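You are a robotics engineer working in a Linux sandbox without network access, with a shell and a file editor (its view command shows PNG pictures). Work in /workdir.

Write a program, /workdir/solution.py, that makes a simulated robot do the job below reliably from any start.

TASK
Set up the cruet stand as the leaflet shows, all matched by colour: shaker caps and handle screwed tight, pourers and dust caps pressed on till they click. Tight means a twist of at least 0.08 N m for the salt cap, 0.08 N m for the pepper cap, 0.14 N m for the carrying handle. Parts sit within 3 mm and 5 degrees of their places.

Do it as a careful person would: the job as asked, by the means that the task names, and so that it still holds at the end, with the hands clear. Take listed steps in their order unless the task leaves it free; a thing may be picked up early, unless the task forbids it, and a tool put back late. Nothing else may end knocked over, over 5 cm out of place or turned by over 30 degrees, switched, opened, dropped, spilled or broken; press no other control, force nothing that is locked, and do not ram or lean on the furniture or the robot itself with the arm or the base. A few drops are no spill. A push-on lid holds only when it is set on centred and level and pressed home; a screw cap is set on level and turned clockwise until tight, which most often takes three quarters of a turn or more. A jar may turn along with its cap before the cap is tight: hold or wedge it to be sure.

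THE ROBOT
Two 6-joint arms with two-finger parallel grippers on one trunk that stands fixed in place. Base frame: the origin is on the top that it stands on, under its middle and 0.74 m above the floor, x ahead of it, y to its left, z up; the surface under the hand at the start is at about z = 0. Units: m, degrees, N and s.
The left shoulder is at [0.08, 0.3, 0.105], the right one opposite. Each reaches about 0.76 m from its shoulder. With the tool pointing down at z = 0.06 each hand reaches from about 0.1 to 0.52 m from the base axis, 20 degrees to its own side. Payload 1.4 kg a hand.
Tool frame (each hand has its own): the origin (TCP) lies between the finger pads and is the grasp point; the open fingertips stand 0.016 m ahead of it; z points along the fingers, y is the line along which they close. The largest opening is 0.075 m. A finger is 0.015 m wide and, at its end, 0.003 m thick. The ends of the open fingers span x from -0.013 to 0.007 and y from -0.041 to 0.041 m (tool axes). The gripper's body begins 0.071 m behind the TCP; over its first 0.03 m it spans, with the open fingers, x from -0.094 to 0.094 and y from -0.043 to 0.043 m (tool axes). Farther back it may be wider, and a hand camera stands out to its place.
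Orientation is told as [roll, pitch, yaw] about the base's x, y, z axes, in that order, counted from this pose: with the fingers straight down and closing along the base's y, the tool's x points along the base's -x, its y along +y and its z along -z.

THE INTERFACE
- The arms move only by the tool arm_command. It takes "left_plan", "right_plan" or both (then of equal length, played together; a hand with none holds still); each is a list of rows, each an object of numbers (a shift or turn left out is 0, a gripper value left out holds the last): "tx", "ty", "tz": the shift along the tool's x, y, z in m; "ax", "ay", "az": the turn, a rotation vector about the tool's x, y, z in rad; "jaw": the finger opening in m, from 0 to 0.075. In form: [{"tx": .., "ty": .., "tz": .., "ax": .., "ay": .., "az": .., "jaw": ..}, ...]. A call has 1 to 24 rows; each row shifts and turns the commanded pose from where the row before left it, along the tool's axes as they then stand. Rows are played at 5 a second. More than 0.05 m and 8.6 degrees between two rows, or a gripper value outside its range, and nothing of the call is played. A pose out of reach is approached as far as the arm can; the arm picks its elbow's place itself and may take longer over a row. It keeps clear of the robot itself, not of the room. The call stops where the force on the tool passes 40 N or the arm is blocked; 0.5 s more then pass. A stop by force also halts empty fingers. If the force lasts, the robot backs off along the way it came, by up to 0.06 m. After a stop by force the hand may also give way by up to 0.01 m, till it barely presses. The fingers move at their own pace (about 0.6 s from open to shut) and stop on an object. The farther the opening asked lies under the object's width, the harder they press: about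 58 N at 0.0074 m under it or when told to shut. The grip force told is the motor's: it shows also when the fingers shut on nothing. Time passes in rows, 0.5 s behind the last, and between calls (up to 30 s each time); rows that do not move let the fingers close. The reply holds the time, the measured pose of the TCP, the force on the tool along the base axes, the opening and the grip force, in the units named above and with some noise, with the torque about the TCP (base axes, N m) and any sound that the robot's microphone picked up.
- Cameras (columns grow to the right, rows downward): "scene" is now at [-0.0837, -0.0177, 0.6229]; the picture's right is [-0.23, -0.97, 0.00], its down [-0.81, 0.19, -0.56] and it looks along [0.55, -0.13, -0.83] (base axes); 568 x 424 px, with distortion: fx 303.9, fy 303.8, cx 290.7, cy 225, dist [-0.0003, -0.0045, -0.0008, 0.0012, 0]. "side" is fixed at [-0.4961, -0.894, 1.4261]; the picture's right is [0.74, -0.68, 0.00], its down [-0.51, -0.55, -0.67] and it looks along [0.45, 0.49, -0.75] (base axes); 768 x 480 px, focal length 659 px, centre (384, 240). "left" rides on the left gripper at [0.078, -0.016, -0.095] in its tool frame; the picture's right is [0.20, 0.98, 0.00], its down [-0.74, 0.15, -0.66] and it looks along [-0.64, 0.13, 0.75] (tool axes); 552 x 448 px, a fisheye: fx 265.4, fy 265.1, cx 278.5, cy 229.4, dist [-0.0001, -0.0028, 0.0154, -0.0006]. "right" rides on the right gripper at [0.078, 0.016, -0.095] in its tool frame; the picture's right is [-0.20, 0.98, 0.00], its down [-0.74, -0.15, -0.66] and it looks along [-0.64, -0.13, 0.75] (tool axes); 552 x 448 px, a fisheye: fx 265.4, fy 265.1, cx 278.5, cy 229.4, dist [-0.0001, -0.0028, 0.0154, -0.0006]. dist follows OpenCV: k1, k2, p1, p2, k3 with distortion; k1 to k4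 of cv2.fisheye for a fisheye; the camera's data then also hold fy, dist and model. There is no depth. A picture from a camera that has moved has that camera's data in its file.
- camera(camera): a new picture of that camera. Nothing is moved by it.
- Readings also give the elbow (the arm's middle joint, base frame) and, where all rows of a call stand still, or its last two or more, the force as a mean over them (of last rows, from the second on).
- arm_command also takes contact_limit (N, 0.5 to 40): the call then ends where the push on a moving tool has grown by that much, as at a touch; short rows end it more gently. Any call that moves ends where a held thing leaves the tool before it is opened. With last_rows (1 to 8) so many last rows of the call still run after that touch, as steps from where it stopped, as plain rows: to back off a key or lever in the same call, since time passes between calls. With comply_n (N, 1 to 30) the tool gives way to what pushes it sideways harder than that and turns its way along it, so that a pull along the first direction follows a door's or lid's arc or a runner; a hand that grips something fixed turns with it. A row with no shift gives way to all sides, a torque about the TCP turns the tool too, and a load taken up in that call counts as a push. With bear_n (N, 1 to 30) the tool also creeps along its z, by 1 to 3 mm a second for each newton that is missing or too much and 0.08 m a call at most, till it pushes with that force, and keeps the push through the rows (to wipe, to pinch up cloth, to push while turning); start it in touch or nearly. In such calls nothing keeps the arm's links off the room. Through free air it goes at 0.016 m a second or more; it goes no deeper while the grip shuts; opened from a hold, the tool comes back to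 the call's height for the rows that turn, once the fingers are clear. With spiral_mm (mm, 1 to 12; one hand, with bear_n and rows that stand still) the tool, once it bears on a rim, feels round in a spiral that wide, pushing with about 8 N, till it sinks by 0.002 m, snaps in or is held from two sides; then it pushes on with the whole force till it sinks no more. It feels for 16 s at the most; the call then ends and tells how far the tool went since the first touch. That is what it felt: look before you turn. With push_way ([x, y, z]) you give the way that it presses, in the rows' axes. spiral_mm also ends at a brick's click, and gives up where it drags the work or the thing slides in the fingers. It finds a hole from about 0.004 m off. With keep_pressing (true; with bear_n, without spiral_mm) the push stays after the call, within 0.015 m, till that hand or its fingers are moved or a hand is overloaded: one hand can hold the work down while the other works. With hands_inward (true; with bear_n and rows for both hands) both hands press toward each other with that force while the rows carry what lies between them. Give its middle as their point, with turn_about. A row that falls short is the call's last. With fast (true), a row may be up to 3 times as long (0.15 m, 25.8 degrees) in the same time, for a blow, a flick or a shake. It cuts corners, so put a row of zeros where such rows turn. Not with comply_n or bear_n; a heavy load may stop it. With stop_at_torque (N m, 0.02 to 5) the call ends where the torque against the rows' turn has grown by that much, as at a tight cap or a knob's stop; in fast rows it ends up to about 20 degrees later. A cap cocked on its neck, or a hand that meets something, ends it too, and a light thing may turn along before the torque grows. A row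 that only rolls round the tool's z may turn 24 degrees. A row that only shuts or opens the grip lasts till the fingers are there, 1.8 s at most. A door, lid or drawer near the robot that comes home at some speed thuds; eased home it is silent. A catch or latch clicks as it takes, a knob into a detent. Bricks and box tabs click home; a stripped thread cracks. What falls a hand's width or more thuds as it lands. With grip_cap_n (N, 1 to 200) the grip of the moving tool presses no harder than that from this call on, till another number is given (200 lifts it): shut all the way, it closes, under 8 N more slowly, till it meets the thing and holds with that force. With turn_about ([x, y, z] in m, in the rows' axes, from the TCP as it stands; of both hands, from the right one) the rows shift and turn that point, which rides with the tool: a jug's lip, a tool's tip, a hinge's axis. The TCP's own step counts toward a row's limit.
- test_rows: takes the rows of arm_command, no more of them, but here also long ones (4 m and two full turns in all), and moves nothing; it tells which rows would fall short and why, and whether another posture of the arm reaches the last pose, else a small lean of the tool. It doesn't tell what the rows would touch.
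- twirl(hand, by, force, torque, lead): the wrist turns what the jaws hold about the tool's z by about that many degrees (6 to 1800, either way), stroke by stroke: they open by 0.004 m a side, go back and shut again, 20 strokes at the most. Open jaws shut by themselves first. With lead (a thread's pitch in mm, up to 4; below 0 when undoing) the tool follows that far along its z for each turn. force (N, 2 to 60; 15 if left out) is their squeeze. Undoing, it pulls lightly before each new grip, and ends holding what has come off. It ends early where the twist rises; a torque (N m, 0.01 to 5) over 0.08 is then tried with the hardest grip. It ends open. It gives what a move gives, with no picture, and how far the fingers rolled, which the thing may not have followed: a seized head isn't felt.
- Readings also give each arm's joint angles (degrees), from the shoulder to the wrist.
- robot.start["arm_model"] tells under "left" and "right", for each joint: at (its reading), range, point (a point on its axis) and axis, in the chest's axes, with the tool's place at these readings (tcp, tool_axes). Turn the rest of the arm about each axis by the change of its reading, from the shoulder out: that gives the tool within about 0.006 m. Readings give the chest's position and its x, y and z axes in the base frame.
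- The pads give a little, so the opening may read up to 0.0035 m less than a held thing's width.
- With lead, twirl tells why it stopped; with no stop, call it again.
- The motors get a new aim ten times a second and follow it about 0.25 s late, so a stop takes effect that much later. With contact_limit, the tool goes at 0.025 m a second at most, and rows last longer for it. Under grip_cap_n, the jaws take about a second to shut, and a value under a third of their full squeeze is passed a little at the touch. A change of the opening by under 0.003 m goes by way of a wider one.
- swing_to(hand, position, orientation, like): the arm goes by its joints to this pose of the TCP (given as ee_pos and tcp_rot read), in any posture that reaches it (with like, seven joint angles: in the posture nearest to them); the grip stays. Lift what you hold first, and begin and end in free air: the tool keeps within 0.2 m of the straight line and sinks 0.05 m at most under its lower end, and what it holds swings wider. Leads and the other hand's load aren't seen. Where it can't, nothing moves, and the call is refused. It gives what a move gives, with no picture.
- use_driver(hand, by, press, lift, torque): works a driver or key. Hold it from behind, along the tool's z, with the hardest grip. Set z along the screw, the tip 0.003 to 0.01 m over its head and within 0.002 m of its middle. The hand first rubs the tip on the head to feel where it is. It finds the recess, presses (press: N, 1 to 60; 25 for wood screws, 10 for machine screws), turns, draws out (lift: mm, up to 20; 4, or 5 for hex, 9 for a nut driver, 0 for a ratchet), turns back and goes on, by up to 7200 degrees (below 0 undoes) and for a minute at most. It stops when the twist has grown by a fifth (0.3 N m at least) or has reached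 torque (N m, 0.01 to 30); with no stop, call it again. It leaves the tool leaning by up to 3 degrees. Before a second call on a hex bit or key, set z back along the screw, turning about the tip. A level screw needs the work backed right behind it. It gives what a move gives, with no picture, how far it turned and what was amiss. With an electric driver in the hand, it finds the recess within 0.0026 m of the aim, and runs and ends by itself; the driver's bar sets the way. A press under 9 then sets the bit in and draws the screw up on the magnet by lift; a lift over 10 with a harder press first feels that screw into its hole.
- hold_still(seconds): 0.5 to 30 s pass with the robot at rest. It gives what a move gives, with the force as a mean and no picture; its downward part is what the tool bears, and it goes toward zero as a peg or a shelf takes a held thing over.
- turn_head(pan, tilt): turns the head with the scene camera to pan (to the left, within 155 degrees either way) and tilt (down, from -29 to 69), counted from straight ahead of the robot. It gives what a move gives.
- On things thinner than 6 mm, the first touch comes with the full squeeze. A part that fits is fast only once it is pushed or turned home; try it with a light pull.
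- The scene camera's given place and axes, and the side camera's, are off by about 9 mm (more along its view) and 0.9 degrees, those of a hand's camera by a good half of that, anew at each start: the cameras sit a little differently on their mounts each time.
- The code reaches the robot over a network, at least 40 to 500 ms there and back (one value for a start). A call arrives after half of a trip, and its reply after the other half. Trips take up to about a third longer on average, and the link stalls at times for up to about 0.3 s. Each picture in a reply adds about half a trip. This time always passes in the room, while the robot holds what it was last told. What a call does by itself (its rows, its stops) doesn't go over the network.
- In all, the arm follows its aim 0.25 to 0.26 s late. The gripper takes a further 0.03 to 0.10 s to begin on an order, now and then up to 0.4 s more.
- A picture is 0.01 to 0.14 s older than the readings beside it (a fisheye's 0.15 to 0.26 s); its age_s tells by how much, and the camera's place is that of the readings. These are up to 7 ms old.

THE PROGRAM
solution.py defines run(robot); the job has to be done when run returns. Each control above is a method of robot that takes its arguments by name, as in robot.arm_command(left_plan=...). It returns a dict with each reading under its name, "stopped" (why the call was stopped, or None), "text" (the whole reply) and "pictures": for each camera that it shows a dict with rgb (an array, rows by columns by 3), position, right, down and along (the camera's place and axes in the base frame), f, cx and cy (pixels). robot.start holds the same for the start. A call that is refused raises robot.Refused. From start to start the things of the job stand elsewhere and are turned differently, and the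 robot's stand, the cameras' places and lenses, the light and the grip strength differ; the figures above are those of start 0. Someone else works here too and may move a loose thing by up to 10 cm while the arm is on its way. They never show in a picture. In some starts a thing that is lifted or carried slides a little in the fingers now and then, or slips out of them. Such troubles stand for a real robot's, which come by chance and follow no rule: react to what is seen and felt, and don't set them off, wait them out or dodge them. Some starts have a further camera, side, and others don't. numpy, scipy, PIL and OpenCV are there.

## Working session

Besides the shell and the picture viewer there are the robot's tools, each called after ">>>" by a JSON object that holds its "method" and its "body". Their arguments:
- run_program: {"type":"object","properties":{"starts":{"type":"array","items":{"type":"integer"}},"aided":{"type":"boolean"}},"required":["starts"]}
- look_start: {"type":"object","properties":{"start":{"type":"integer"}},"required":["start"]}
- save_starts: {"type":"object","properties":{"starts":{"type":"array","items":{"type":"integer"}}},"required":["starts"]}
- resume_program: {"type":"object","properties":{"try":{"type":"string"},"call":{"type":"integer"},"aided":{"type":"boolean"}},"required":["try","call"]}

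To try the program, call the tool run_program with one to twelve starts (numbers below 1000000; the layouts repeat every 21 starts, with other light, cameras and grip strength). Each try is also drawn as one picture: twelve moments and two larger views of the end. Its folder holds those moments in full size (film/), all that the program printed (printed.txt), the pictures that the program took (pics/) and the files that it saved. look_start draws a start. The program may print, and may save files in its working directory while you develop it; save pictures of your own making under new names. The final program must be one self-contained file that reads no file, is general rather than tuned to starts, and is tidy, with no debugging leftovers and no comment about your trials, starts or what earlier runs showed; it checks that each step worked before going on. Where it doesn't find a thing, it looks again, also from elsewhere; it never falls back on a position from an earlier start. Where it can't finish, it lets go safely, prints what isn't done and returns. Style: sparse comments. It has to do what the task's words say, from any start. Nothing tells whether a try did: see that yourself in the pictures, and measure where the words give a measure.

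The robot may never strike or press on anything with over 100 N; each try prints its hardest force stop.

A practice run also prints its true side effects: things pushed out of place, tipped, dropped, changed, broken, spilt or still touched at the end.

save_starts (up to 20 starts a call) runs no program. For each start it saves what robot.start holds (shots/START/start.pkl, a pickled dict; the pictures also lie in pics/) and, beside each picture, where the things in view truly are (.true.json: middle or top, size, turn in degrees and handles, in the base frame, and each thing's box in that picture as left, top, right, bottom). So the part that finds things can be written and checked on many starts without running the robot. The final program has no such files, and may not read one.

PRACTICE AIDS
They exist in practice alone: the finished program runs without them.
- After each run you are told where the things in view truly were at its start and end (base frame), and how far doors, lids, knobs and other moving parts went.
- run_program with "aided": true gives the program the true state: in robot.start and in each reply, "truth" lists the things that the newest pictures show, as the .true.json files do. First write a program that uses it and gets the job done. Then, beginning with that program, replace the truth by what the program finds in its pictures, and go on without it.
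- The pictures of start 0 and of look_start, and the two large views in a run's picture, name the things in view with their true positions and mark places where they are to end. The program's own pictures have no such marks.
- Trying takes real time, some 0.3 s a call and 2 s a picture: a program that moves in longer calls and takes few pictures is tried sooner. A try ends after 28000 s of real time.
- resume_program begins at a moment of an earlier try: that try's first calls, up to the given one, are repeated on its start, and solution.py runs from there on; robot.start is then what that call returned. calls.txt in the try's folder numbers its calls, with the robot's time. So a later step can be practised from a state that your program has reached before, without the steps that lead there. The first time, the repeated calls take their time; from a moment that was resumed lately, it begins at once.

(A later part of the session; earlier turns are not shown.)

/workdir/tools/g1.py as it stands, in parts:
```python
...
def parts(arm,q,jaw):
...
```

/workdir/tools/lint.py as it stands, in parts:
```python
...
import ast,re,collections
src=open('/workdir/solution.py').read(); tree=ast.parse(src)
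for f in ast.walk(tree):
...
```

>>> {"method": "run_program", "body": {"starts": [212,213,214,216,219,221,223,227,228,230]}}

```text
start 212: the program ran to its end; ended at 1 s after 2 calls; force stops 0; side effects: none; picture: runs/022_start212/film.png
truly, at the start (base frame, m): oil cruet middle [0.419, 0.158, 0.071], turned -109.0 degrees; vinegar cruet middle [0.392, -0.205, 0.071], turned -124.0 degrees; salt shaker middle [0.305, 0.187, 0.047], turned -86.0 degrees; pepper shaker middle [0.302, -0.204, 0.047], turned 169.0 degrees; oil pourer middle [0.407, 0.303, 0.039], turned 52.0 degrees; oil dust cap middle [0.242, 0.257, 0.023], turned 115.0 degrees; vinegar pourer middle [0.344, -0.27, 0.039], turned -25.0 degrees; vinegar dust cap middle [0.266, -0.359, 0.023], turned 33.0 degrees; salt cap middle [0.177, 0.091, 0.02], turned -176.0 degrees; pepper cap middle [0.124, -0.174, 0.008], turned 162.0 degrees; carrying handle middle [0.183, -0.59, 0.006], turned -180.0 degrees; cruet base middle [0.357, -0.038, 0.032], turned -90.0 degrees; cruet board middle [0.317, -0.038, 0.019], turned -90.0 degrees; red striped towel middle [0.305, 0.582, 0.019], its own corners [[0.279, 0.669, 0.013], [0.214, 0.549, 0.001], [0.292, 0.473, 0.002], [0.478, 0.622, 0.002]], 31% lying open; cruet leaflet middle [0.607, -0.038, 0.133], turned -90.0 degrees
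truly, at the end (base frame, m): oil cruet middle [0.419, 0.158, 0.071], turned -109.0 degrees; vinegar cruet middle [0.392, -0.205, 0.071], turned -124.0 degrees; salt shaker middle [0.305, 0.187, 0.047], turned -86.0 degrees; pepper shaker middle [0.302, -0.204, 0.047], turned 169.0 degrees; oil pourer middle [0.407, 0.303, 0.039], turned 52.0 degrees; oil dust cap middle [0.242, 0.257, 0.023], turned 115.0 degrees; vinegar pourer middle [0.344, -0.27, 0.039], turned -25.0 degrees; vinegar dust cap middle [0.266, -0.359, 0.023], turned 33.0 degrees; salt cap middle [0.177, 0.091, 0.02], turned -176.0 degrees; pepper cap middle [0.124, -0.174, 0.008], turned 162.0 degrees; carrying handle middle [0.183, -0.59, 0.006], turned -180.0 degrees; cruet base middle [0.357, -0.038, 0.032], turned -90.0 degrees; cruet board middle [0.317, -0.038, 0.019], turned -90.0 degrees; red striped towel middle [0.305, 0.582, 0.019], its own corners [[0.279, 0.669, 0.013], [0.214, 0.549, 0.001], [0.292, 0.473, 0.002], [0.478, 0.622, 0.002]], 31% lying open; cruet leaflet middle [0.607, -0.038, 0.133], turned -90.0 degrees
name 's' is not defined
name 's' is not defined
name 's' is not defined
name 's' is not defined
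Not done: salt shaker, pepper shaker, salt cap, pepper cap, oil cruet, vinegar cruet, oil pourer, vinegar pourer, oil dust cap, vinegar dust cap, carrying handle

start 213: the program ran to its end; ended at 1 s after 2 calls; force stops 0; side effects: none; picture: runs/022_start213/film.png
truly, at the start (base frame, m): oil cruet middle [0.481, 0.122, 0.071], turned -76.0 degrees; vinegar cruet middle [0.416, -0.237, 0.071], turned -118.0 degrees; salt shaker middle [0.353, 0.141, 0.047], turned -26.0 degrees; pepper shaker middle [0.35, -0.27, 0.047], turned -177.0 degrees; oil pourer middle [0.417, 0.248, 0.039], turned -175.0 degrees; oil dust cap middle [0.332, 0.23, 0.023], turned 15.0 degrees; vinegar pourer middle [0.427, -0.373, 0.041], turned -90.0 degrees; vinegar dust cap middle [0.29, -0.359, 0.023], turned -111.0 degrees; salt cap middle [0.272, 0.05, 0.02], turned -170.0 degrees; pepper cap middle [0.171, -0.212, 0.008], turned 12.0 degrees; carrying handle middle [0.205, -0.44, 0.113], turned -153.0 degrees; cruet base middle [0.407, -0.088, 0.032], turned -90.0 degrees; cruet board middle [0.367, -0.088, 0.019], turned -90.0 degrees; red striped towel middle [0.355, 0.532, 0.019], its own corners [[0.329, 0.619, 0.013], [0.264, 0.499, 0.001], [0.342, 0.423, 0.002], [0.528, 0.572, 0.002]], 31% lying open; cruet leaflet middle [0.659, -0.172, 0.133], turned -90.0 degrees; green napkin middle [0.099, 0.583, 0.02], its own corners [[0.121, 0.568, 0.001], [0.083, 0.463, 0.001], [0.146, 0.543, 0.011], [0.082, 0.727, 0.001]], 18% lying open
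truly, at the end (base frame, m): oil cruet middle [0.481, 0.122, 0.071], turned -76.0 degrees; vinegar cruet middle [0.416, -0.237, 0.071], turned -118.0 degrees; salt shaker middle [0.353, 0.141, 0.047], turned -26.0 degrees; pepper shaker middle [0.35, -0.27, 0.047], turned -177.0 degrees; oil pourer middle [0.417, 0.248, 0.039], turned -175.0 degrees; oil dust cap middle [0.332, 0.23, 0.023], turned 15.0 degrees; vinegar pourer middle [0.427, -0.373, 0.041], turned -90.0 degrees; vinegar dust cap middle [0.29, -0.359, 0.023], turned -111.0 degrees; salt cap middle [0.272, 0.05, 0.02], turned -170.0 degrees; pepper cap middle [0.171, -0.212, 0.008], turned 12.0 degrees; carrying handle middle [0.205, -0.44, 0.113], turned -153.0 degrees; cruet base middle [0.407, -0.088, 0.032], turned -90.0 degrees; cruet board middle [0.367, -0.088, 0.019], turned -90.0 degrees; red striped towel middle [0.355, 0.532, 0.019], its own corners [[0.329, 0.619, 0.013], [0.264, 0.499, 0.001], [0.342, 0.423, 0.002], [0.528, 0.572, 0.002]], 31% lying open; cruet leaflet middle [0.659, -0.172, 0.133], turned -90.0 degrees; green napkin middle [0.099, 0.583, 0.02], its own corners [[0.121, 0.568, 0.001], [0.083, 0.463, 0.001], [0.146, 0.543, 0.011], [0.082, 0.727, 0.001]], 18% lying open
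name 's' is not defined
name 's' is not defined
name 's' is not defined
name 's' is not defined
Not done: salt shaker, pepper shaker, salt cap, pepper cap, oil cruet, vinegar cruet, oil pourer, vinegar pourer, oil dust cap, vinegar dust cap, carrying handle

start 214: the program ran to its end; ended at 2 s after 2 calls; force stops 0; side effects: none; picture: runs/022_start214/film.png
truly, at the start (base frame, m): oil cruet middle [0.402, 0.105, 0.071], turned -67.0 degrees; vinegar cruet middle [0.399, -0.196, 0.071], turned 78.0 degrees; salt shaker middle [0.273, 0.096, 0.047], turned 6.0 degrees; pepper shaker middle [0.311, -0.296, 0.047], turned 106.0 degrees; oil pourer middle [0.339, 0.18, 0.039], turned 132.0 degrees; oil dust cap middle [0.257, 0.232, 0.023], turned -90.0 degrees; vinegar pourer middle [0.427, -0.379, 0.039], turned -170.0 degrees; vinegar dust cap middle [0.257, -0.402, 0.023], turned 173.0 degrees; salt cap middle [0.174, 0.133, 0.02], turned 77.0 degrees; pepper cap middle [0.145, -0.212, 0.017], turned 118.0 degrees; carrying handle middle [0.239, -0.485, 0.101], turned -162.0 degrees; cruet base middle [0.357, -0.038, 0.032], turned -90.0 degrees; cruet leaflet middle [0.601, -0.09, 0.133], turned -88.0 degrees; cruet board middle [0.317, -0.038, 0.019], turned -90.0 degrees; red striped towel middle [0.305, 0.582, 0.019], its own corners [[0.279, 0.669, 0.013], [0.214, 0.549, 0.001], [0.292, 0.473, 0.002], [0.478, 0.622, 0.002]], 31% lying open
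truly, at the end (base frame, m): oil cruet middle [0.402, 0.105, 0.071], turned -67.0 degrees; vinegar cruet middle [0.399, -0.196, 0.071], turned 78.0 degrees; salt shaker middle [0.273, 0.096, 0.047], turned 6.0 degrees; pepper shaker middle [0.311, -0.296, 0.047], turned 106.0 degrees; oil pourer middle [0.339, 0.18, 0.039], turned 132.0 degrees; oil dust cap middle [0.257, 0.232, 0.023], turned -90.0 degrees; vinegar pourer middle [0.427, -0.379, 0.039], turned -170.0 degrees; vinegar dust cap middle [0.257, -0.402, 0.023], turned 173.0 degrees; salt cap middle [0.174, 0.133, 0.02], turned 77.0 degrees; pepper cap middle [0.145, -0.212, 0.017], turned 118.0 degrees; carrying handle middle [0.239, -0.485, 0.101], turned -162.0 degrees; cruet base middle [0.357, -0.038, 0.032], turned -90.0 degrees; cruet leaflet middle [0.601, -0.09, 0.133], turned -88.0 degrees; cruet board middle [0.317, -0.038, 0.019], turned -90.0 degrees; red striped towel middle [0.305, 0.582, 0.019], its own corners [[0.279, 0.669, 0.013], [0.214, 0.549, 0.001], [0.292, 0.473, 0.002], [0.478, 0.622, 0.002]], 31% lying open
name 's' is not defined
name 's' is not defined
name 's' is not defined
name 's' is not defined
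Not done: salt shaker, pepper shaker, salt cap, pepper cap, oil cruet, vinegar cruet, oil pourer, vinegar pourer, oil dust cap, vinegar dust cap, carrying handle

start 216: the program ran to its end; ended at 2 s after 2 calls; force stops 0; side effects: none; picture: runs/022_start216/film.png
truly, at the start (base frame, m): oil cruet middle [0.482, 0.129, 0.071], turned 162.0 degrees; vinegar cruet middle [0.415, -0.247, 0.071], turned 26.0 degrees; salt shaker middle [0.328, 0.081, 0.047], turned 139.0 degrees; pepper shaker middle [0.347, -0.278, 0.047], turned -90.0 degrees; oil pourer middle [0.447, 0.266, 0.039], turned -22.0 degrees; oil dust cap middle [0.279, 0.187, 0.023], turned 8.0 degrees; vinegar pourer middle [0.477, -0.317, 0.039], turned 10.0 degrees; vinegar dust cap middle [0.308, -0.324, 0.023], turned -96.0 degrees; salt cap middle [0.218, 0.126, 0.02], turned 58.0 degrees; pepper cap middle [0.222, -0.213, 0.02], turned -60.0 degrees; carrying handle middle [0.077, -0.432, 0.007], turned 94.0 degrees; cruet board middle [0.367, -0.088, 0.019], turned -90.0 degrees; cruet base middle [0.407, -0.088, 0.032], turned -90.0 degrees; red striped towel middle [0.355, 0.532, 0.019], its own corners [[0.329, 0.619, 0.013], [0.264, 0.499, 0.001], [0.342, 0.423, 0.002], [0.528, 0.572, 0.002]], 31% lying open; cruet leaflet middle [0.66, -0.103, 0.133], turned -91.0 degrees; green napkin middle [0.099, 0.583, 0.02], its own corners [[0.121, 0.568, 0.001], [0.083, 0.463, 0.001], [0.146, 0.543, 0.011], [0.082, 0.727, 0.001]], 18% lying open
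truly, at the end (base frame, m): oil cruet middle [0.482, 0.129, 0.071], turned 162.0 degrees; vinegar cruet middle [0.415, -0.247, 0.071], turned 26.0 degrees; salt shaker middle [0.328, 0.081, 0.047], turned 139.0 degrees; pepper shaker middle [0.347, -0.278, 0.047], turned -90.0 degrees; oil pourer middle [0.447, 0.266, 0.039], turned -22.0 degrees; oil dust cap middle [0.279, 0.187, 0.023], turned 8.0 degrees; vinegar pourer middle [0.477, -0.317, 0.039], turned 10.0 degrees; vinegar dust cap middle [0.308, -0.324, 0.023], turned -96.0 degrees; salt cap middle [0.218, 0.126, 0.02], turned 58.0 degrees; pepper cap middle [0.222, -0.213, 0.02], turned -60.0 degrees; carrying handle middle [0.077, -0.432, 0.007], turned 94.0 degrees; cruet board middle [0.367, -0.088, 0.019], turned -90.0 degrees; cruet base middle [0.407, -0.088, 0.032], turned -90.0 degrees; red striped towel middle [0.355, 0.532, 0.019], its own corners [[0.329, 0.619, 0.013], [0.264, 0.499, 0.001], [0.342, 0.423, 0.002], [0.528, 0.572, 0.002]], 31% lying open; cruet leaflet middle [0.66, -0.103, 0.133], turned -91.0 degrees; green napkin middle [0.099, 0.583, 0.02], its own corners [[0.121, 0.568, 0.001], [0.083, 0.463, 0.001], [0.146, 0.543, 0.011], [0.082, 0.727, 0.001]], 18% lying open
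name 's' is not defined
name 's' is not defined
name 's' is not defined
name 's' is not defined
Not done: salt shaker, pepper shaker, salt cap, pepper cap, oil cruet, vinegar cruet, oil pourer, vinegar pourer, oil dust cap, vinegar dust cap, carrying handle

start 219: the program ran to its end; ended at 2 s after 2 calls; force stops 0; side effects: none; picture: runs/022_start219/film.png
truly, at the start (base frame, m): oil cruet middle [0.41, 0.23, 0.071], turned -86.0 degrees; vinegar cruet middle [0.42, -0.156, 0.071], turned -61.0 degrees; salt shaker middle [0.348, 0.226, 0.047], turned -157.0 degrees; pepper shaker middle [0.347, -0.178, 0.047], turned -90.0 degrees; oil pourer middle [0.478, 0.259, 0.039], turned -2.0 degrees; oil dust cap middle [0.272, 0.249, 0.023], turned -49.0 degrees; vinegar pourer middle [0.461, -0.228, 0.039], turned 81.0 degrees; vinegar dust cap middle [0.318, -0.329, 0.023], turned 2.0 degrees; salt cap middle [0.24, 0.15, 0.02], turned -125.0 degrees; pepper cap middle [0.223, -0.208, 0.02], turned -54.0 degrees; carrying handle middle [0.245, -0.402, 0.113], turned 13.0 degrees; cruet base middle [0.407, 0.012, 0.032], turned -90.0 degrees; cruet board middle [0.367, 0.012, 0.019], turned -90.0 degrees; cruet leaflet middle [0.651, 0.061, 0.133], turned -90.0 degrees; red striped towel middle [0.355, 0.632, 0.019], its own corners [[0.329, 0.719, 0.013], [0.264, 0.599, 0.001], [0.342, 0.523, 0.002], [0.528, 0.672, 0.002]], 31% lying open
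truly, at the end (base frame, m): oil cruet middle [0.41, 0.23, 0.071], turned -86.0 degrees; vinegar cruet middle [0.42, -0.156, 0.071], turned -61.0 degrees; salt shaker middle [0.348, 0.226, 0.047], turned -157.0 degrees; pepper shaker middle [0.347, -0.178, 0.047], turned -90.0 degrees; oil pourer middle [0.478, 0.259, 0.039], turned -2.0 degrees; oil dust cap middle [0.272, 0.249, 0.023], turned -49.0 degrees; vinegar pourer middle [0.461, -0.228, 0.039], turned 81.0 degrees; vinegar dust cap middle [0.318, -0.329, 0.023], turned 2.0 degrees; salt cap middle [0.24, 0.15, 0.02], turned -125.0 degrees; pepper cap middle [0.223, -0.208, 0.02], turned -54.0 degrees; carrying handle middle [0.245, -0.402, 0.113], turned 13.0 degrees; cruet base middle [0.407, 0.012, 0.032], turned -90.0 degrees; cruet board middle [0.367, 0.012, 0.019], turned -90.0 degrees; cruet leaflet middle [0.651, 0.061, 0.133], turned -90.0 degrees; red striped towel middle [0.355, 0.632, 0.019], its own corners [[0.329, 0.719, 0.013], [0.264, 0.599, 0.001], [0.342, 0.523, 0.002], [0.528, 0.672, 0.002]], 31% lying open
name 's' is not defined
name 's' is not defined
name 's' is not defined
name 's' is not defined
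Not done: salt shaker, pepper shaker, salt cap, pepper cap, oil cruet, vinegar cruet, oil pourer, vinegar pourer, oil dust cap, vinegar dust cap, carrying handle

start 221: the program ran to its end; ended at 2 s after 2 calls; force stops 0; side effects: none; picture: runs/022_start221/film.png
truly, at the start (base frame, m): oil cruet middle [0.44, 0.173, 0.071], turned -142.0 degrees; vinegar cruet middle [0.414, -0.163, 0.071], turned 128.0 degrees; salt shaker middle [0.334, 0.167, 0.047], turned -180.0 degrees; pepper shaker middle [0.354, -0.236, 0.047], turned 0.0 degrees; oil pourer middle [0.484, 0.292, 0.039], turned -49.0 degrees; oil dust cap middle [0.301, 0.3, 0.023], turned -94.0 degrees; vinegar pourer middle [0.464, -0.325, 0.039], turned 22.0 degrees; vinegar dust cap middle [0.307, -0.258, 0.023], turned -90.0 degrees; salt cap middle [0.277, 0.209, 0.02], turned 39.0 degrees; pepper cap middle [0.172, -0.192, 0.008], turned -15.0 degrees; carrying handle middle [0.097, -0.443, 0.007], turned -85.0 degrees; cruet base middle [0.407, 0.012, 0.032], turned -90.0 degrees; cruet board middle [0.367, 0.012, 0.019], turned -90.0 degrees; red striped towel middle [0.355, 0.632, 0.019], its own corners [[0.329, 0.719, 0.013], [0.264, 0.599, 0.001], [0.342, 0.523, 0.002], [0.528, 0.672, 0.002]], 31% lying open; cruet leaflet middle [0.657, 0.012, 0.133], turned -90.0 degrees
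truly, at the end (base frame, m): oil cruet middle [0.44, 0.173, 0.071], turned -142.0 degrees; vinegar cruet middle [0.414, -0.163, 0.071], turned 128.0 degrees; salt shaker middle [0.334, 0.167, 0.047], turned -180.0 degrees; pepper shaker middle [0.354, -0.236, 0.047], turned 0.0 degrees; oil pourer middle [0.484, 0.292, 0.039], turned -49.0 degrees; oil dust cap middle [0.301, 0.3, 0.023], turned -94.0 degrees; vinegar pourer middle [0.464, -0.325, 0.039], turned 22.0 degrees; vinegar dust cap middle [0.307, -0.258, 0.023], turned -90.0 degrees; salt cap middle [0.277, 0.209, 0.02], turned 39.0 degrees; pepper cap middle [0.172, -0.192, 0.008], turned -15.0 degrees; carrying handle middle [0.097, -0.443, 0.007], turned -85.0 degrees; cruet base middle [0.407, 0.012, 0.032], turned -90.0 degrees; cruet board middle [0.367, 0.012, 0.019], turned -90.0 degrees; red striped towel middle [0.355, 0.632, 0.019], its own corners [[0.329, 0.719, 0.013], [0.264, 0.599, 0.001], [0.342, 0.523, 0.002], [0.528, 0.672, 0.002]], 31% lying open; cruet leaflet middle [0.657, 0.012, 0.133], turned -90.0 degrees
name 's' is not defined
name 's' is not defined
name 's' is not defined
name 's' is not defined
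Not done: salt shaker, pepper shaker, salt cap, pepper cap, oil cruet, vinegar cruet, oil pourer, vinegar pourer, oil dust cap, vinegar dust cap, carrying handle

start 223: the program ran to its end; ended at 1 s after 2 calls; force stops 0; side effects: none; picture: runs/022_start223/film.png
truly, at the start (base frame, m): oil cruet middle [0.447, 0.202, 0.071], turned -90.0 degrees; vinegar cruet middle [0.406, -0.159, 0.071], turned -14.0 degrees; salt shaker middle [0.361, 0.152, 0.047], turned 109.0 degrees; pepper shaker middle [0.347, -0.178, 0.047], turned -90.0 degrees; oil pourer middle [0.478, 0.288, 0.039], turned -134.0 degrees; oil dust cap middle [0.273, 0.226, 0.023], turned 105.0 degrees; vinegar pourer middle [0.464, -0.238, 0.039], turned -49.0 degrees; vinegar dust cap middle [0.307, -0.258, 0.023], turned -90.0 degrees; salt cap middle [0.146, 0.145, 0.008], turned -156.0 degrees; pepper cap middle [0.189, -0.124, 0.015], turned -133.0 degrees; carrying handle middle [0.291, -0.393, 0.113], turned 109.0 degrees; cruet base middle [0.407, 0.012, 0.032], turned -90.0 degrees; cruet board middle [0.367, 0.012, 0.019], turned -90.0 degrees; red striped towel middle [0.355, 0.632, 0.019], its own corners [[0.329, 0.719, 0.013], [0.264, 0.599, 0.001], [0.342, 0.523, 0.002], [0.528, 0.672, 0.002]], 31% lying open; cruet leaflet middle [0.653, 0.005, 0.133], turned -92.0 degrees
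truly, at the end (base frame, m): oil cruet middle [0.447, 0.202, 0.071], turned -90.0 degrees; vinegar cruet middle [0.406, -0.159, 0.071], turned -14.0 degrees; salt shaker middle [0.361, 0.152, 0.047], turned 109.0 degrees; pepper shaker middle [0.347, -0.178, 0.047], turned -90.0 degrees; oil pourer middle [0.478, 0.288, 0.039], turned -134.0 degrees; oil dust cap middle [0.273, 0.226, 0.023], turned 105.0 degrees; vinegar pourer middle [0.464, -0.238, 0.039], turned -49.0 degrees; vinegar dust cap middle [0.307, -0.258, 0.023], turned -90.0 degrees; salt cap middle [0.146, 0.145, 0.008], turned -156.0 degrees; pepper cap middle [0.189, -0.124, 0.015], turned -133.0 degrees; carrying handle middle [0.291, -0.393, 0.113], turned 109.0 degrees; cruet base middle [0.407, 0.012, 0.032], turned -90.0 degrees; cruet board middle [0.367, 0.012, 0.019], turned -90.0 degrees; red striped towel middle [0.355, 0.632, 0.019], its own corners [[0.329, 0.719, 0.013], [0.264, 0.599, 0.001], [0.342, 0.523, 0.002], [0.528, 0.672, 0.002]], 31% lying open; cruet leaflet middle [0.653, 0.005, 0.133], turned -92.0 degrees
name 's' is not defined
name 's' is not defined
name 's' is not defined
name 's' is not defined
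Not done: salt shaker, pepper shaker, salt cap, pepper cap, oil cruet, vinegar cruet, oil pourer, vinegar pourer, oil dust cap, vinegar dust cap, carrying handle

start 227: the program ran to its end; ended at 1 s after 2 calls; force stops 0; side effects: none; picture: runs/022_start227/film.png
truly, at the start (base frame, m): oil cruet middle [0.418, 0.256, 0.071], turned 99.0 degrees; vinegar cruet middle [0.457, -0.102, 0.071], turned 163.0 degrees; salt shaker middle [0.386, 0.325, 0.047], turned -62.0 degrees; pepper shaker middle [0.379, -0.047, 0.047], turned -76.0 degrees; oil pourer middle [0.488, 0.38, 0.039], turned 132.0 degrees; oil dust cap middle [0.325, 0.349, 0.023], turned 135.0 degrees; vinegar pourer middle [0.427, -0.173, 0.041], turned -90.0 degrees; vinegar dust cap middle [0.31, -0.188, 0.023], turned 136.0 degrees; salt cap middle [0.277, 0.307, 0.02], turned -59.0 degrees; pepper cap middle [0.173, -0.098, 0.008], turned 159.0 degrees; carrying handle middle [0.162, -0.211, 0.101], turned 174.0 degrees; cruet board middle [0.367, 0.112, 0.019], turned -90.0 degrees; cruet base middle [0.407, 0.112, 0.032], turned -90.0 degrees; cruet leaflet middle [0.661, 0.112, 0.133], turned -89.0 degrees; red striped towel middle [0.355, 0.732, 0.019], its own corners [[0.329, 0.819, 0.013], [0.264, 0.699, 0.001], [0.342, 0.623, 0.002], [0.528, 0.772, 0.002]], 31% lying open
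truly, at the end (base frame, m): oil cruet middle [0.418, 0.256, 0.071], turned 99.0 degrees; vinegar cruet middle [0.457, -0.102, 0.071], turned 163.0 degrees; salt shaker middle [0.386, 0.325, 0.047], turned -62.0 degrees; pepper shaker middle [0.379, -0.047, 0.047], turned -76.0 degrees; oil pourer middle [0.488, 0.38, 0.039], turned 132.0 degrees; oil dust cap middle [0.325, 0.349, 0.023], turned 135.0 degrees; vinegar pourer middle [0.427, -0.173, 0.041], turned -90.0 degrees; vinegar dust cap middle [0.31, -0.188, 0.023], turned 136.0 degrees; salt cap middle [0.277, 0.307, 0.02], turned -59.0 degrees; pepper cap middle [0.173, -0.098, 0.008], turned 159.0 degrees; carrying handle middle [0.162, -0.211, 0.101], turned 174.0 degrees; cruet board middle [0.367, 0.112, 0.019], turned -90.0 degrees; cruet base middle [0.407, 0.112, 0.032], turned -90.0 degrees; cruet leaflet middle [0.661, 0.112, 0.133], turned -89.0 degrees; red striped towel middle [0.355, 0.732, 0.019], its own corners [[0.329, 0.819, 0.013], [0.264, 0.699, 0.001], [0.342, 0.623, 0.002], [0.528, 0.772, 0.002]], 31% lying open
name 's' is not defined
name 's' is not defined
name 's' is not defined
name 's' is not defined
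Not done: salt shaker, pepper shaker, salt cap, pepper cap, oil cruet, vinegar cruet, oil pourer, vinegar pourer, oil dust cap, vinegar dust cap, carrying handle

start 228: the program ran to its end; ended at 1 s after 2 calls; force stops 0; side effects: none; picture: runs/022_start228/film.png
truly, at the start (base frame, m): oil cruet middle [0.462, 0.236, 0.071], turned -65.0 degrees; vinegar cruet middle [0.416, -0.201, 0.071], turned 54.0 degrees; salt shaker middle [0.348, 0.221, 0.047], turned 125.0 degrees; pepper shaker middle [0.389, -0.131, 0.047], turned 164.0 degrees; oil pourer middle [0.445, 0.361, 0.039], turned -65.0 degrees; oil dust cap middle [0.299, 0.261, 0.023], turned -55.0 degrees; vinegar pourer middle [0.478, -0.292, 0.039], turned -177.0 degrees; vinegar dust cap middle [0.307, -0.258, 0.023], turned -90.0 degrees; salt cap middle [0.229, 0.244, 0.02], turned 149.0 degrees; pepper cap middle [0.235, -0.081, 0.02], turned 16.0 degrees; carrying handle middle [0.285, -0.379, 0.113], turned 172.0 degrees; cruet base middle [0.407, 0.012, 0.032], turned -90.0 degrees; cruet board middle [0.367, 0.012, 0.019], turned -90.0 degrees; red striped towel middle [0.355, 0.632, 0.019], its own corners [[0.329, 0.719, 0.013], [0.264, 0.599, 0.001], [0.342, 0.523, 0.002], [0.528, 0.672, 0.002]], 31% lying open; cruet leaflet middle [0.653, 0.025, 0.133], turned -92.0 degrees
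truly, at the end (base frame, m): oil cruet middle [0.462, 0.236, 0.071], turned -65.0 degrees; vinegar cruet middle [0.416, -0.201, 0.071], turned 54.0 degrees; salt shaker middle [0.348, 0.221, 0.047], turned 125.0 degrees; pepper shaker middle [0.389, -0.131, 0.047], turned 164.0 degrees; oil pourer middle [0.445, 0.361, 0.039], turned -65.0 degrees; oil dust cap middle [0.299, 0.261, 0.023], turned -55.0 degrees; vinegar pourer middle [0.478, -0.292, 0.039], turned -177.0 degrees; vinegar dust cap middle [0.307, -0.258, 0.023], turned -90.0 degrees; salt cap middle [0.229, 0.244, 0.02], turned 149.0 degrees; pepper cap middle [0.235, -0.081, 0.02], turned 16.0 degrees; carrying handle middle [0.285, -0.379, 0.113], turned 172.0 degrees; cruet base middle [0.407, 0.012, 0.032], turned -90.0 degrees; cruet board middle [0.367, 0.012, 0.019], turned -90.0 degrees; red striped towel middle [0.355, 0.632, 0.019], its own corners [[0.329, 0.719, 0.013], [0.264, 0.599, 0.001], [0.342, 0.523, 0.002], [0.528, 0.672, 0.002]], 31% lying open; cruet leaflet middle [0.653, 0.025, 0.133], turned -92.0 degrees
name 's' is not defined
name 's' is not defined
name 's' is not defined
name 's' is not defined
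Not done: salt shaker, pepper shaker, salt cap, pepper cap, oil cruet, vinegar cruet, oil pourer, vinegar pourer, oil dust cap, vinegar dust cap, carrying handle

start 230: the program ran to its end; ended at 2 s after 2 calls; force stops 0; side effects: none; picture: runs/022_start230/film.png
truly, at the start (base frame, m): oil cruet middle [0.414, 0.195, 0.071], turned 94.0 degrees; vinegar cruet middle [0.391, -0.207, 0.071], turned -64.0 degrees; salt shaker middle [0.33, 0.219, 0.047], turned -68.0 degrees; pepper shaker middle [0.326, -0.188, 0.047], turned -2.0 degrees; oil pourer middle [0.413, 0.258, 0.039], turned 34.0 degrees; oil dust cap middle [0.292, 0.361, 0.023], turned 6.0 degrees; vinegar pourer middle [0.492, -0.295, 0.039], turned -142.0 degrees; vinegar dust cap middle [0.273, -0.223, 0.023], turned 51.0 degrees; salt cap middle [0.225, 0.172, 0.02], turned -167.0 degrees; pepper cap middle [0.257, -0.118, 0.02], turned 34.0 degrees; carrying handle middle [0.22, -0.4, 0.113], turned -47.0 degrees; cruet base middle [0.407, 0.012, 0.032], turned -90.0 degrees; cruet board middle [0.367, 0.012, 0.019], turned -90.0 degrees; red striped towel middle [0.355, 0.632, 0.019], its own corners [[0.329, 0.719, 0.013], [0.264, 0.599, 0.001], [0.342, 0.523, 0.002], [0.528, 0.672, 0.002]], 31% lying open; cruet leaflet middle [0.649, -0.012, 0.133], turned -90.0 degrees
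truly, at the end (base frame, m): oil cruet middle [0.414, 0.195, 0.071], turned 94.0 degrees; vinegar cruet middle [0.391, -0.207, 0.071], turned -64.0 degrees; salt shaker middle [0.33, 0.219, 0.047], turned -68.0 degrees; pepper shaker middle [0.326, -0.188, 0.047], turned -2.0 degrees; oil pourer middle [0.413, 0.258, 0.039], turned 34.0 degrees; oil dust cap middle [0.292, 0.361, 0.023], turned 6.0 degrees; vinegar pourer middle [0.492, -0.295, 0.039], turned -142.0 degrees; vinegar dust cap middle [0.273, -0.223, 0.023], turned 51.0 degrees; salt cap middle [0.225, 0.172, 0.02], turned -167.0 degrees; pepper cap middle [0.257, -0.118, 0.02], turned 34.0 degrees; carrying handle middle [0.22, -0.4, 0.113], turned -47.0 degrees; cruet base middle [0.407, 0.012, 0.032], turned -90.0 degrees; cruet board middle [0.367, 0.012, 0.019], turned -90.0 degrees; red striped towel middle [0.355, 0.632, 0.019], its own corners [[0.329, 0.719, 0.013], [0.264, 0.599, 0.001], [0.342, 0.523, 0.002], [0.528, 0.672, 0.002]], 31% lying open; cruet leaflet middle [0.649, -0.012, 0.133], turned -90.0 degrees
name 's' is not defined
name 's' is not defined
name 's' is not defined
name 's' is not defined
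Not done: salt shaker, pepper shaker, salt cap, pepper cap, oil cruet, vinegar cruet, oil pourer, vinegar pourer, oil dust cap, vinegar dust cap, carrying handle
```

```bash
cd /workdir; echo "--- lines the old filter dropped that are not debugging lines:"; cat src/{geo,vision,parts,belief,arm,bench,things,plan,find,job,main}.py | grep 'trace(' | grep -vE '^\s*trace\(|# trace\($'
cat > final.sh <<'E'
#!/bin/sh
cd /workdir/src && cat head.py geo.py vision.py parts.py belief.py arm.py bench.py things.py plan.py find.py job.py main.py | grep -vE '^ *trace\(|# trace\($' > /workdir/solution.py
E
./final.sh; echo "--- dropped now:"; cat src/{head,geo,vision,parts,belief,arm,bench,things,plan,find,job,main}.py | diff - solution.py | grep '^<' | cut -c1-150
echo "--- leftovers:"; grep -n "trace\|DEV\|pickle\|open(" solution.py
cat >> tools/lint.py <<'E'
import symtable
top=symtable.symtable(src,'solution.py','exec'); G={s.get_name() for s in top.get_symbols() if s.is_assigned() or s.is_imported() or s.is_namespace()}|set(dir(builtins))
def walk(t):
    for s in t.get_symbols():
        if s.is_referenced() and s.is_global() and s.get_name() not in G: print('UNDEFINED',t.get_name(),s.get_name())
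    for c in t.get_children(): walk(c)
walk(top)
E
echo "--- lint new:"; python3 tools/lint.py; echo "--- lint on the broken build:"; sed 's#/workdir/solution.py#/workdir/old/final_022.py#' tools/lint.py | python3 - | grep UNDEF; cat tools/snap.py
```

```text
--- lines the old filter dropped that are not debugging lines:
    s, c = norm(v), (np.trace(R) - 1) / 2
--- dropped now:
<             trace('      guess', thing and thing.name, '%.2f' % score, level=2)
<             trace('   no viewpoint', arm.side, farther)
<                 trace('visit', thing.name, thing.centre() * 1000)
<         trace('examined', finder=self)
<         trace('base %.2f' % best[0])
<             trace('      try', thing.name, thing.centre() * 1000, 't%.0f' % tilt_of(thing.pose()), '%.2f' % score, np.round([likeness(s) for s in si
<         trace('      handle', [round(float(worth), 2) for worth, _ in rated[:5]], level=2, rated=rated)
<                 trace('==', seat.thing.name)
<                 trace('DONE', seat=seat)
<                 isinstance(trouble, Trouble) or traceback.print_exc()  # trace(
<                 trace('TROUBLE', str(trouble))
<         trace('      sees', thing.name, [(round(s.support, 2), round(s.filled, 2), round(s.share, 2)) for s in own], level=2)
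<             trace('reach miss', miss * 1000)
<         trace('width', arm.width * 1000, arm.grip.width * 1000)
<         trace('pick', arm.side, grip.lean, grip.height * 1000)
<         before = thing.local  # trace(
<         trace('   hold changed', 1000 * (apply(thing.local, thing.shape.middle) - apply(before, thing.shape.middle)), gap(before, thing.local)[1], l
<                 trace('entry miss', miss[:2, 3] * 1000, 'tilt %.1f yaw %.1f' % (tilt_of(miss), yaw_of(miss @ inv(spin))), 'h %.1f' % (1000 * (seat.h
<             trace('in 8', seat=seat)
<             trace('down', seat=seat)
<         trace('released', seat=seat)
<             trace('push', force, vec(*reply[arm.side + '_wrist_force']), seat=seat)
<             trace('turn', turned, 'lag', lag, 'M', reply[arm.side + '_torque'][2], 'w', arm.width * 1000, seat=seat)
<         trace('stroke', arm.side, grip.lean, grip.height * 1000, angle)
<             trace('stroke done', tight, seat=seat)
<             trace('stroke done', tight, 'by', stroke, 'followed', followed, 'total', seat.turned, seat=seat)
<     robot = hook(robot)  # trace(
<     DEV['job'] = job  # trace(
<         traceback.print_exc()  # trace(
<     robot.save()  # trace(
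--- leftovers:
38:    s, c = norm(v), (np.trace(R) - 1) / 2
625:        traced = shape.outline(eye, self.spacing / self.scale)
626:        shown = view.shows(apply(T, traced[0]), others, shape)
627:        self.P, self.D, self.outward, self.w, self.colours = [a[shown] for a in traced]
628:        self.share = self.w.sum() / max(traced[3].sum(), 1e-9)
--- lint new:
once: []
globals once: []
attrs never read: set()
undefined: set()
--- lint on the broken build:
UNDEFINED logm s
UNDEFINED logm c
"""snap.py SRCDIR RUN: deterministic replay of a try with its own sources; saves the state before each look to /tmp/snap/RUN.pkl"""
import os; os.environ['OPENBLAS_NUM_THREADS']='1'
from u import *
src=''.join(open(f'/workdir/{sys.argv[1]}/{n}.py').read() for n in 'geo vision parts belief arm bench things plan find job dev'.split())
open('/tmp/old.py','w').write(src); exec(compile(src,'/tmp/old.py','exec')); time.sleep=lambda s:None; cv2.setNumThreads(1)
os.makedirs('/tmp/snap',exist_ok=True)
for run in sys.argv[2:]:
    L=pickle.load(open(f'/workdir/runs/{run}/log.pkl','rb')); out=[]
    def un(r): return dict(r,pictures={c:dict(p,rgb=cv2.imdecode(p['rgb'],-1)) for c,p in r['pictures'].items()}) if 'pictures' in r else r
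    class Rp:
        class Refused(Exception): pass
        start=un(L[0][2]); i=0; truth={t['name']:t for t in start.get('truth',[])}
        def __getattr__(s,name):
            def f(**k):
                s.i+=1; n,k0,r=L[s.i]
                assert n==name and k==k0,(s.i,n,name)
                if 'refused' in r: raise s.Refused(r['refused'])
                for t in r.get('truth',[]): s.truth[t['name']]=t
                return un(r)
            return f
    r=Rp(); job=Job(r); b=job.bench; M=b.belief.members; look=Bench.look
    ix=lambda m:None if m is None else M.index(m)
    def spy(*cameras,thing=None,guesses=(),**k):
        fr=sys._getframe(1); who=[]
        while fr and len(who)<4: who.append(fr.f_code.co_name); fr=fr.f_back
        e=dict(i=r.i,who=who,cov=b.belief.cov.copy(),cams=[ix(c) for c in cameras],thing=ix(thing),guesses=[(T,s,ix(c)) for T,s,c in guesses],
               bodies={j:(m.local,ix(m.carrier)) for j,m in enumerate(M) if isinstance(m,Body)},arms=[(a.q,a.errors,a.width,ix(a.load),a.grip and dict(vars(a.grip))) for a in b.arms])
        S=look(b,*cameras,thing=thing,guesses=guesses,**k); e['truth']=dict(r.truth); out.append(e); return S
    b.look=spy
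    try: job.work()
    except Exception as e: print(run,'ended',r.i,len(L),repr(e)[:200])
    pickle.dump(out,open(f'/tmp/snap/{run}.pkl','wb')); print(run,len(out),r.i,len(L),flush=True)
```

```bash
cd /workdir; cp solution.py old/final_023.py; rm old/final_022.py
```

```text
(no output)
```

>>> {"method": "run_program", "body": {"starts": [230]}}

```text
start 230: the program ran to its end; ended at 2379 s after 1095 calls; force stops 0; side effects: none; picture: runs/023_start230/film.png
truly, at the start (base frame, m): oil cruet middle [0.414, 0.195, 0.071], turned 94.0 degrees; vinegar cruet middle [0.391, -0.207, 0.071], turned -64.0 degrees; salt shaker middle [0.33, 0.219, 0.047], turned -68.0 degrees; pepper shaker middle [0.326, -0.188, 0.047], turned -2.0 degrees; oil pourer middle [0.413, 0.258, 0.039], turned 34.0 degrees; oil dust cap middle [0.292, 0.361, 0.023], turned 6.0 degrees; vinegar pourer middle [0.492, -0.295, 0.039], turned -142.0 degrees; vinegar dust cap middle [0.273, -0.223, 0.023], turned 51.0 degrees; salt cap middle [0.225, 0.172, 0.02], turned -167.0 degrees; pepper cap middle [0.257, -0.118, 0.02], turned 34.0 degrees; carrying handle middle [0.22, -0.4, 0.113], turned -47.0 degrees; cruet base middle [0.407, 0.012, 0.032], turned -90.0 degrees; cruet board middle [0.367, 0.012, 0.019], turned -90.0 degrees; red striped towel middle [0.355, 0.632, 0.019], its own corners [[0.329, 0.719, 0.013], [0.264, 0.599, 0.001], [0.342, 0.523, 0.002], [0.528, 0.672, 0.002]], 31% lying open; cruet leaflet middle [0.649, -0.012, 0.133], turned -90.0 degrees
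truly, at the end (base frame, m): oil cruet middle [0.444, 0.07, 0.081], turned 88.0 degrees; vinegar cruet middle [0.443, -0.046, 0.081], turned -90.0 degrees; salt shaker middle [0.368, 0.07, 0.057], turned -94.0 degrees; pepper shaker middle [0.368, -0.046, 0.057], turned -4.0 degrees; oil pourer middle [0.444, 0.07, 0.153], turned -15.0 degrees; oil dust cap middle [0.444, 0.07, 0.177], turned -19.0 degrees; vinegar pourer middle [0.443, -0.046, 0.153], turned -101.0 degrees; vinegar dust cap middle [0.443, -0.046, 0.177], turned 81.0 degrees; salt cap middle [0.368, 0.07, 0.087], turned 46.0 degrees; pepper cap middle [0.368, -0.046, 0.087], turned 178.0 degrees; carrying handle middle [0.408, 0.012, 0.141], turned 44.0 degrees; red striped towel middle [0.355, 0.632, 0.019], its own corners [[0.329, 0.719, 0.013], [0.264, 0.599, 0.001], [0.342, 0.523, 0.002], [0.528, 0.672, 0.002]], 31% lying open; green napkin middle [0.099, 0.683, 0.02], its own corners [[0.121, 0.668, 0.001], [0.083, 0.563, 0.001], [0.146, 0.643, 0.011], [0.082, 0.827, 0.001]], 18% lying open
The cruet stand is set up.
```

View /workdir/runs/023_start230/film.png

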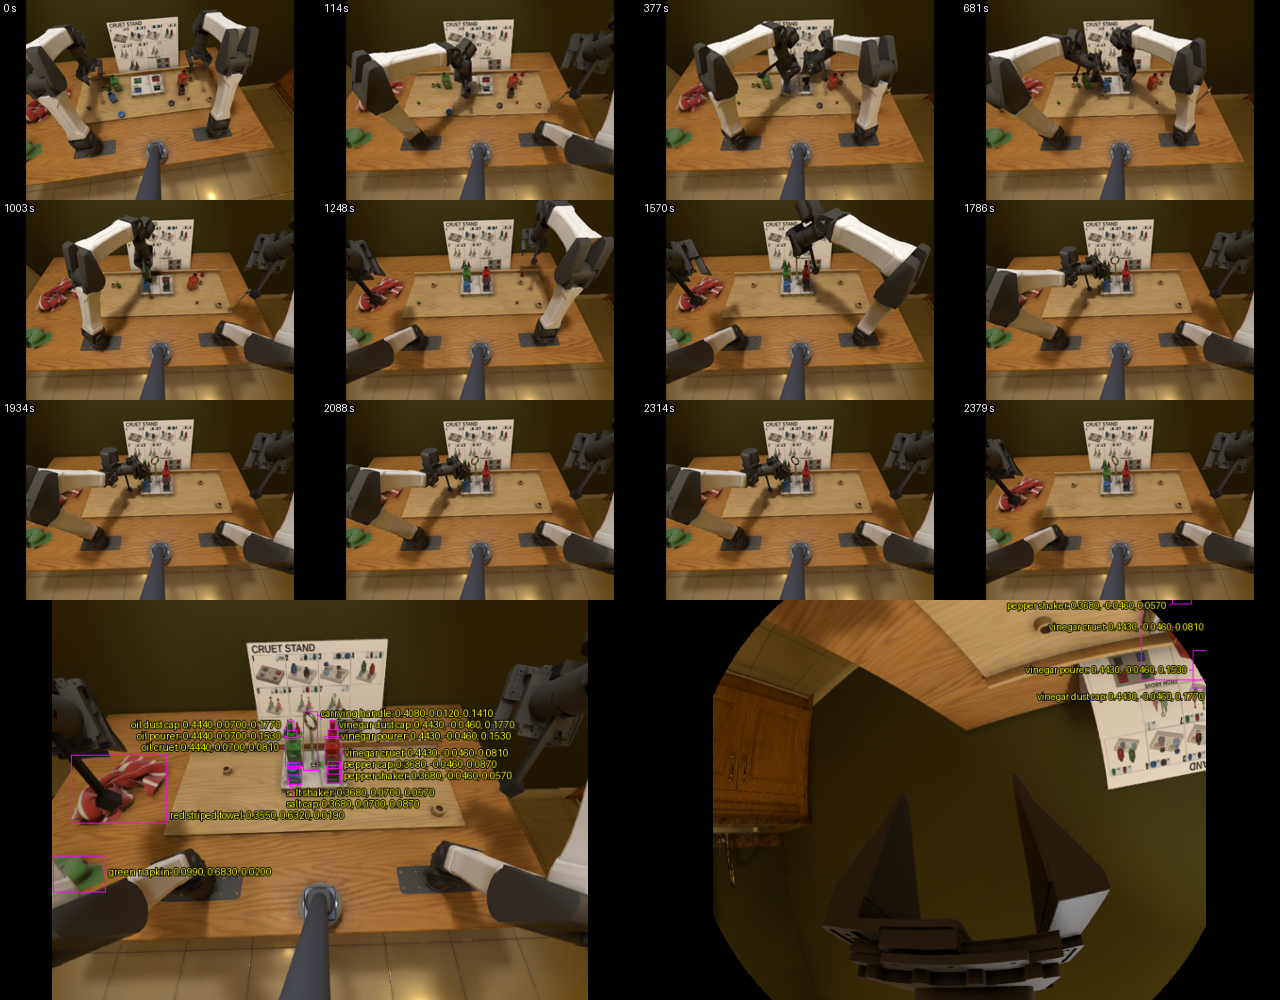

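```bash
cd /workdir; ls runs/023_start230; head -20 runs/023_start230/calls.txt | cut -c1-250; grep -ciE "click|snap|pop|crack|thud" runs/023_start230/calls.txt; du -sh runs/023_start230; df -h /workdir | tail -1
```

```text
calls.txt
film
film.png
pics
printed.txt
solution.py
1 0.7 s camera
2 1.3 s camera
3 2.8 s swing_to
4 5.5 s arm_command
5 6.6 s swing_to
6 9.2 s arm_command
7 11.8 s arm_command
8 14.3 s arm_command
9 15.8 s turn_head
10 16.6 s camera
11 23.9 s arm_command
12 24.6 s camera
13 33.4 s arm_command
14 34.1 s camera
15 40.3 s arm_command
16 43.7 s arm_command
17 44.4 s camera
18 52.0 s arm_command
19 52.9 s camera
20 61.5 s arm_command
0
110M	runs/023_start230
/dev/vda        252G   14G   68G  18% /
```

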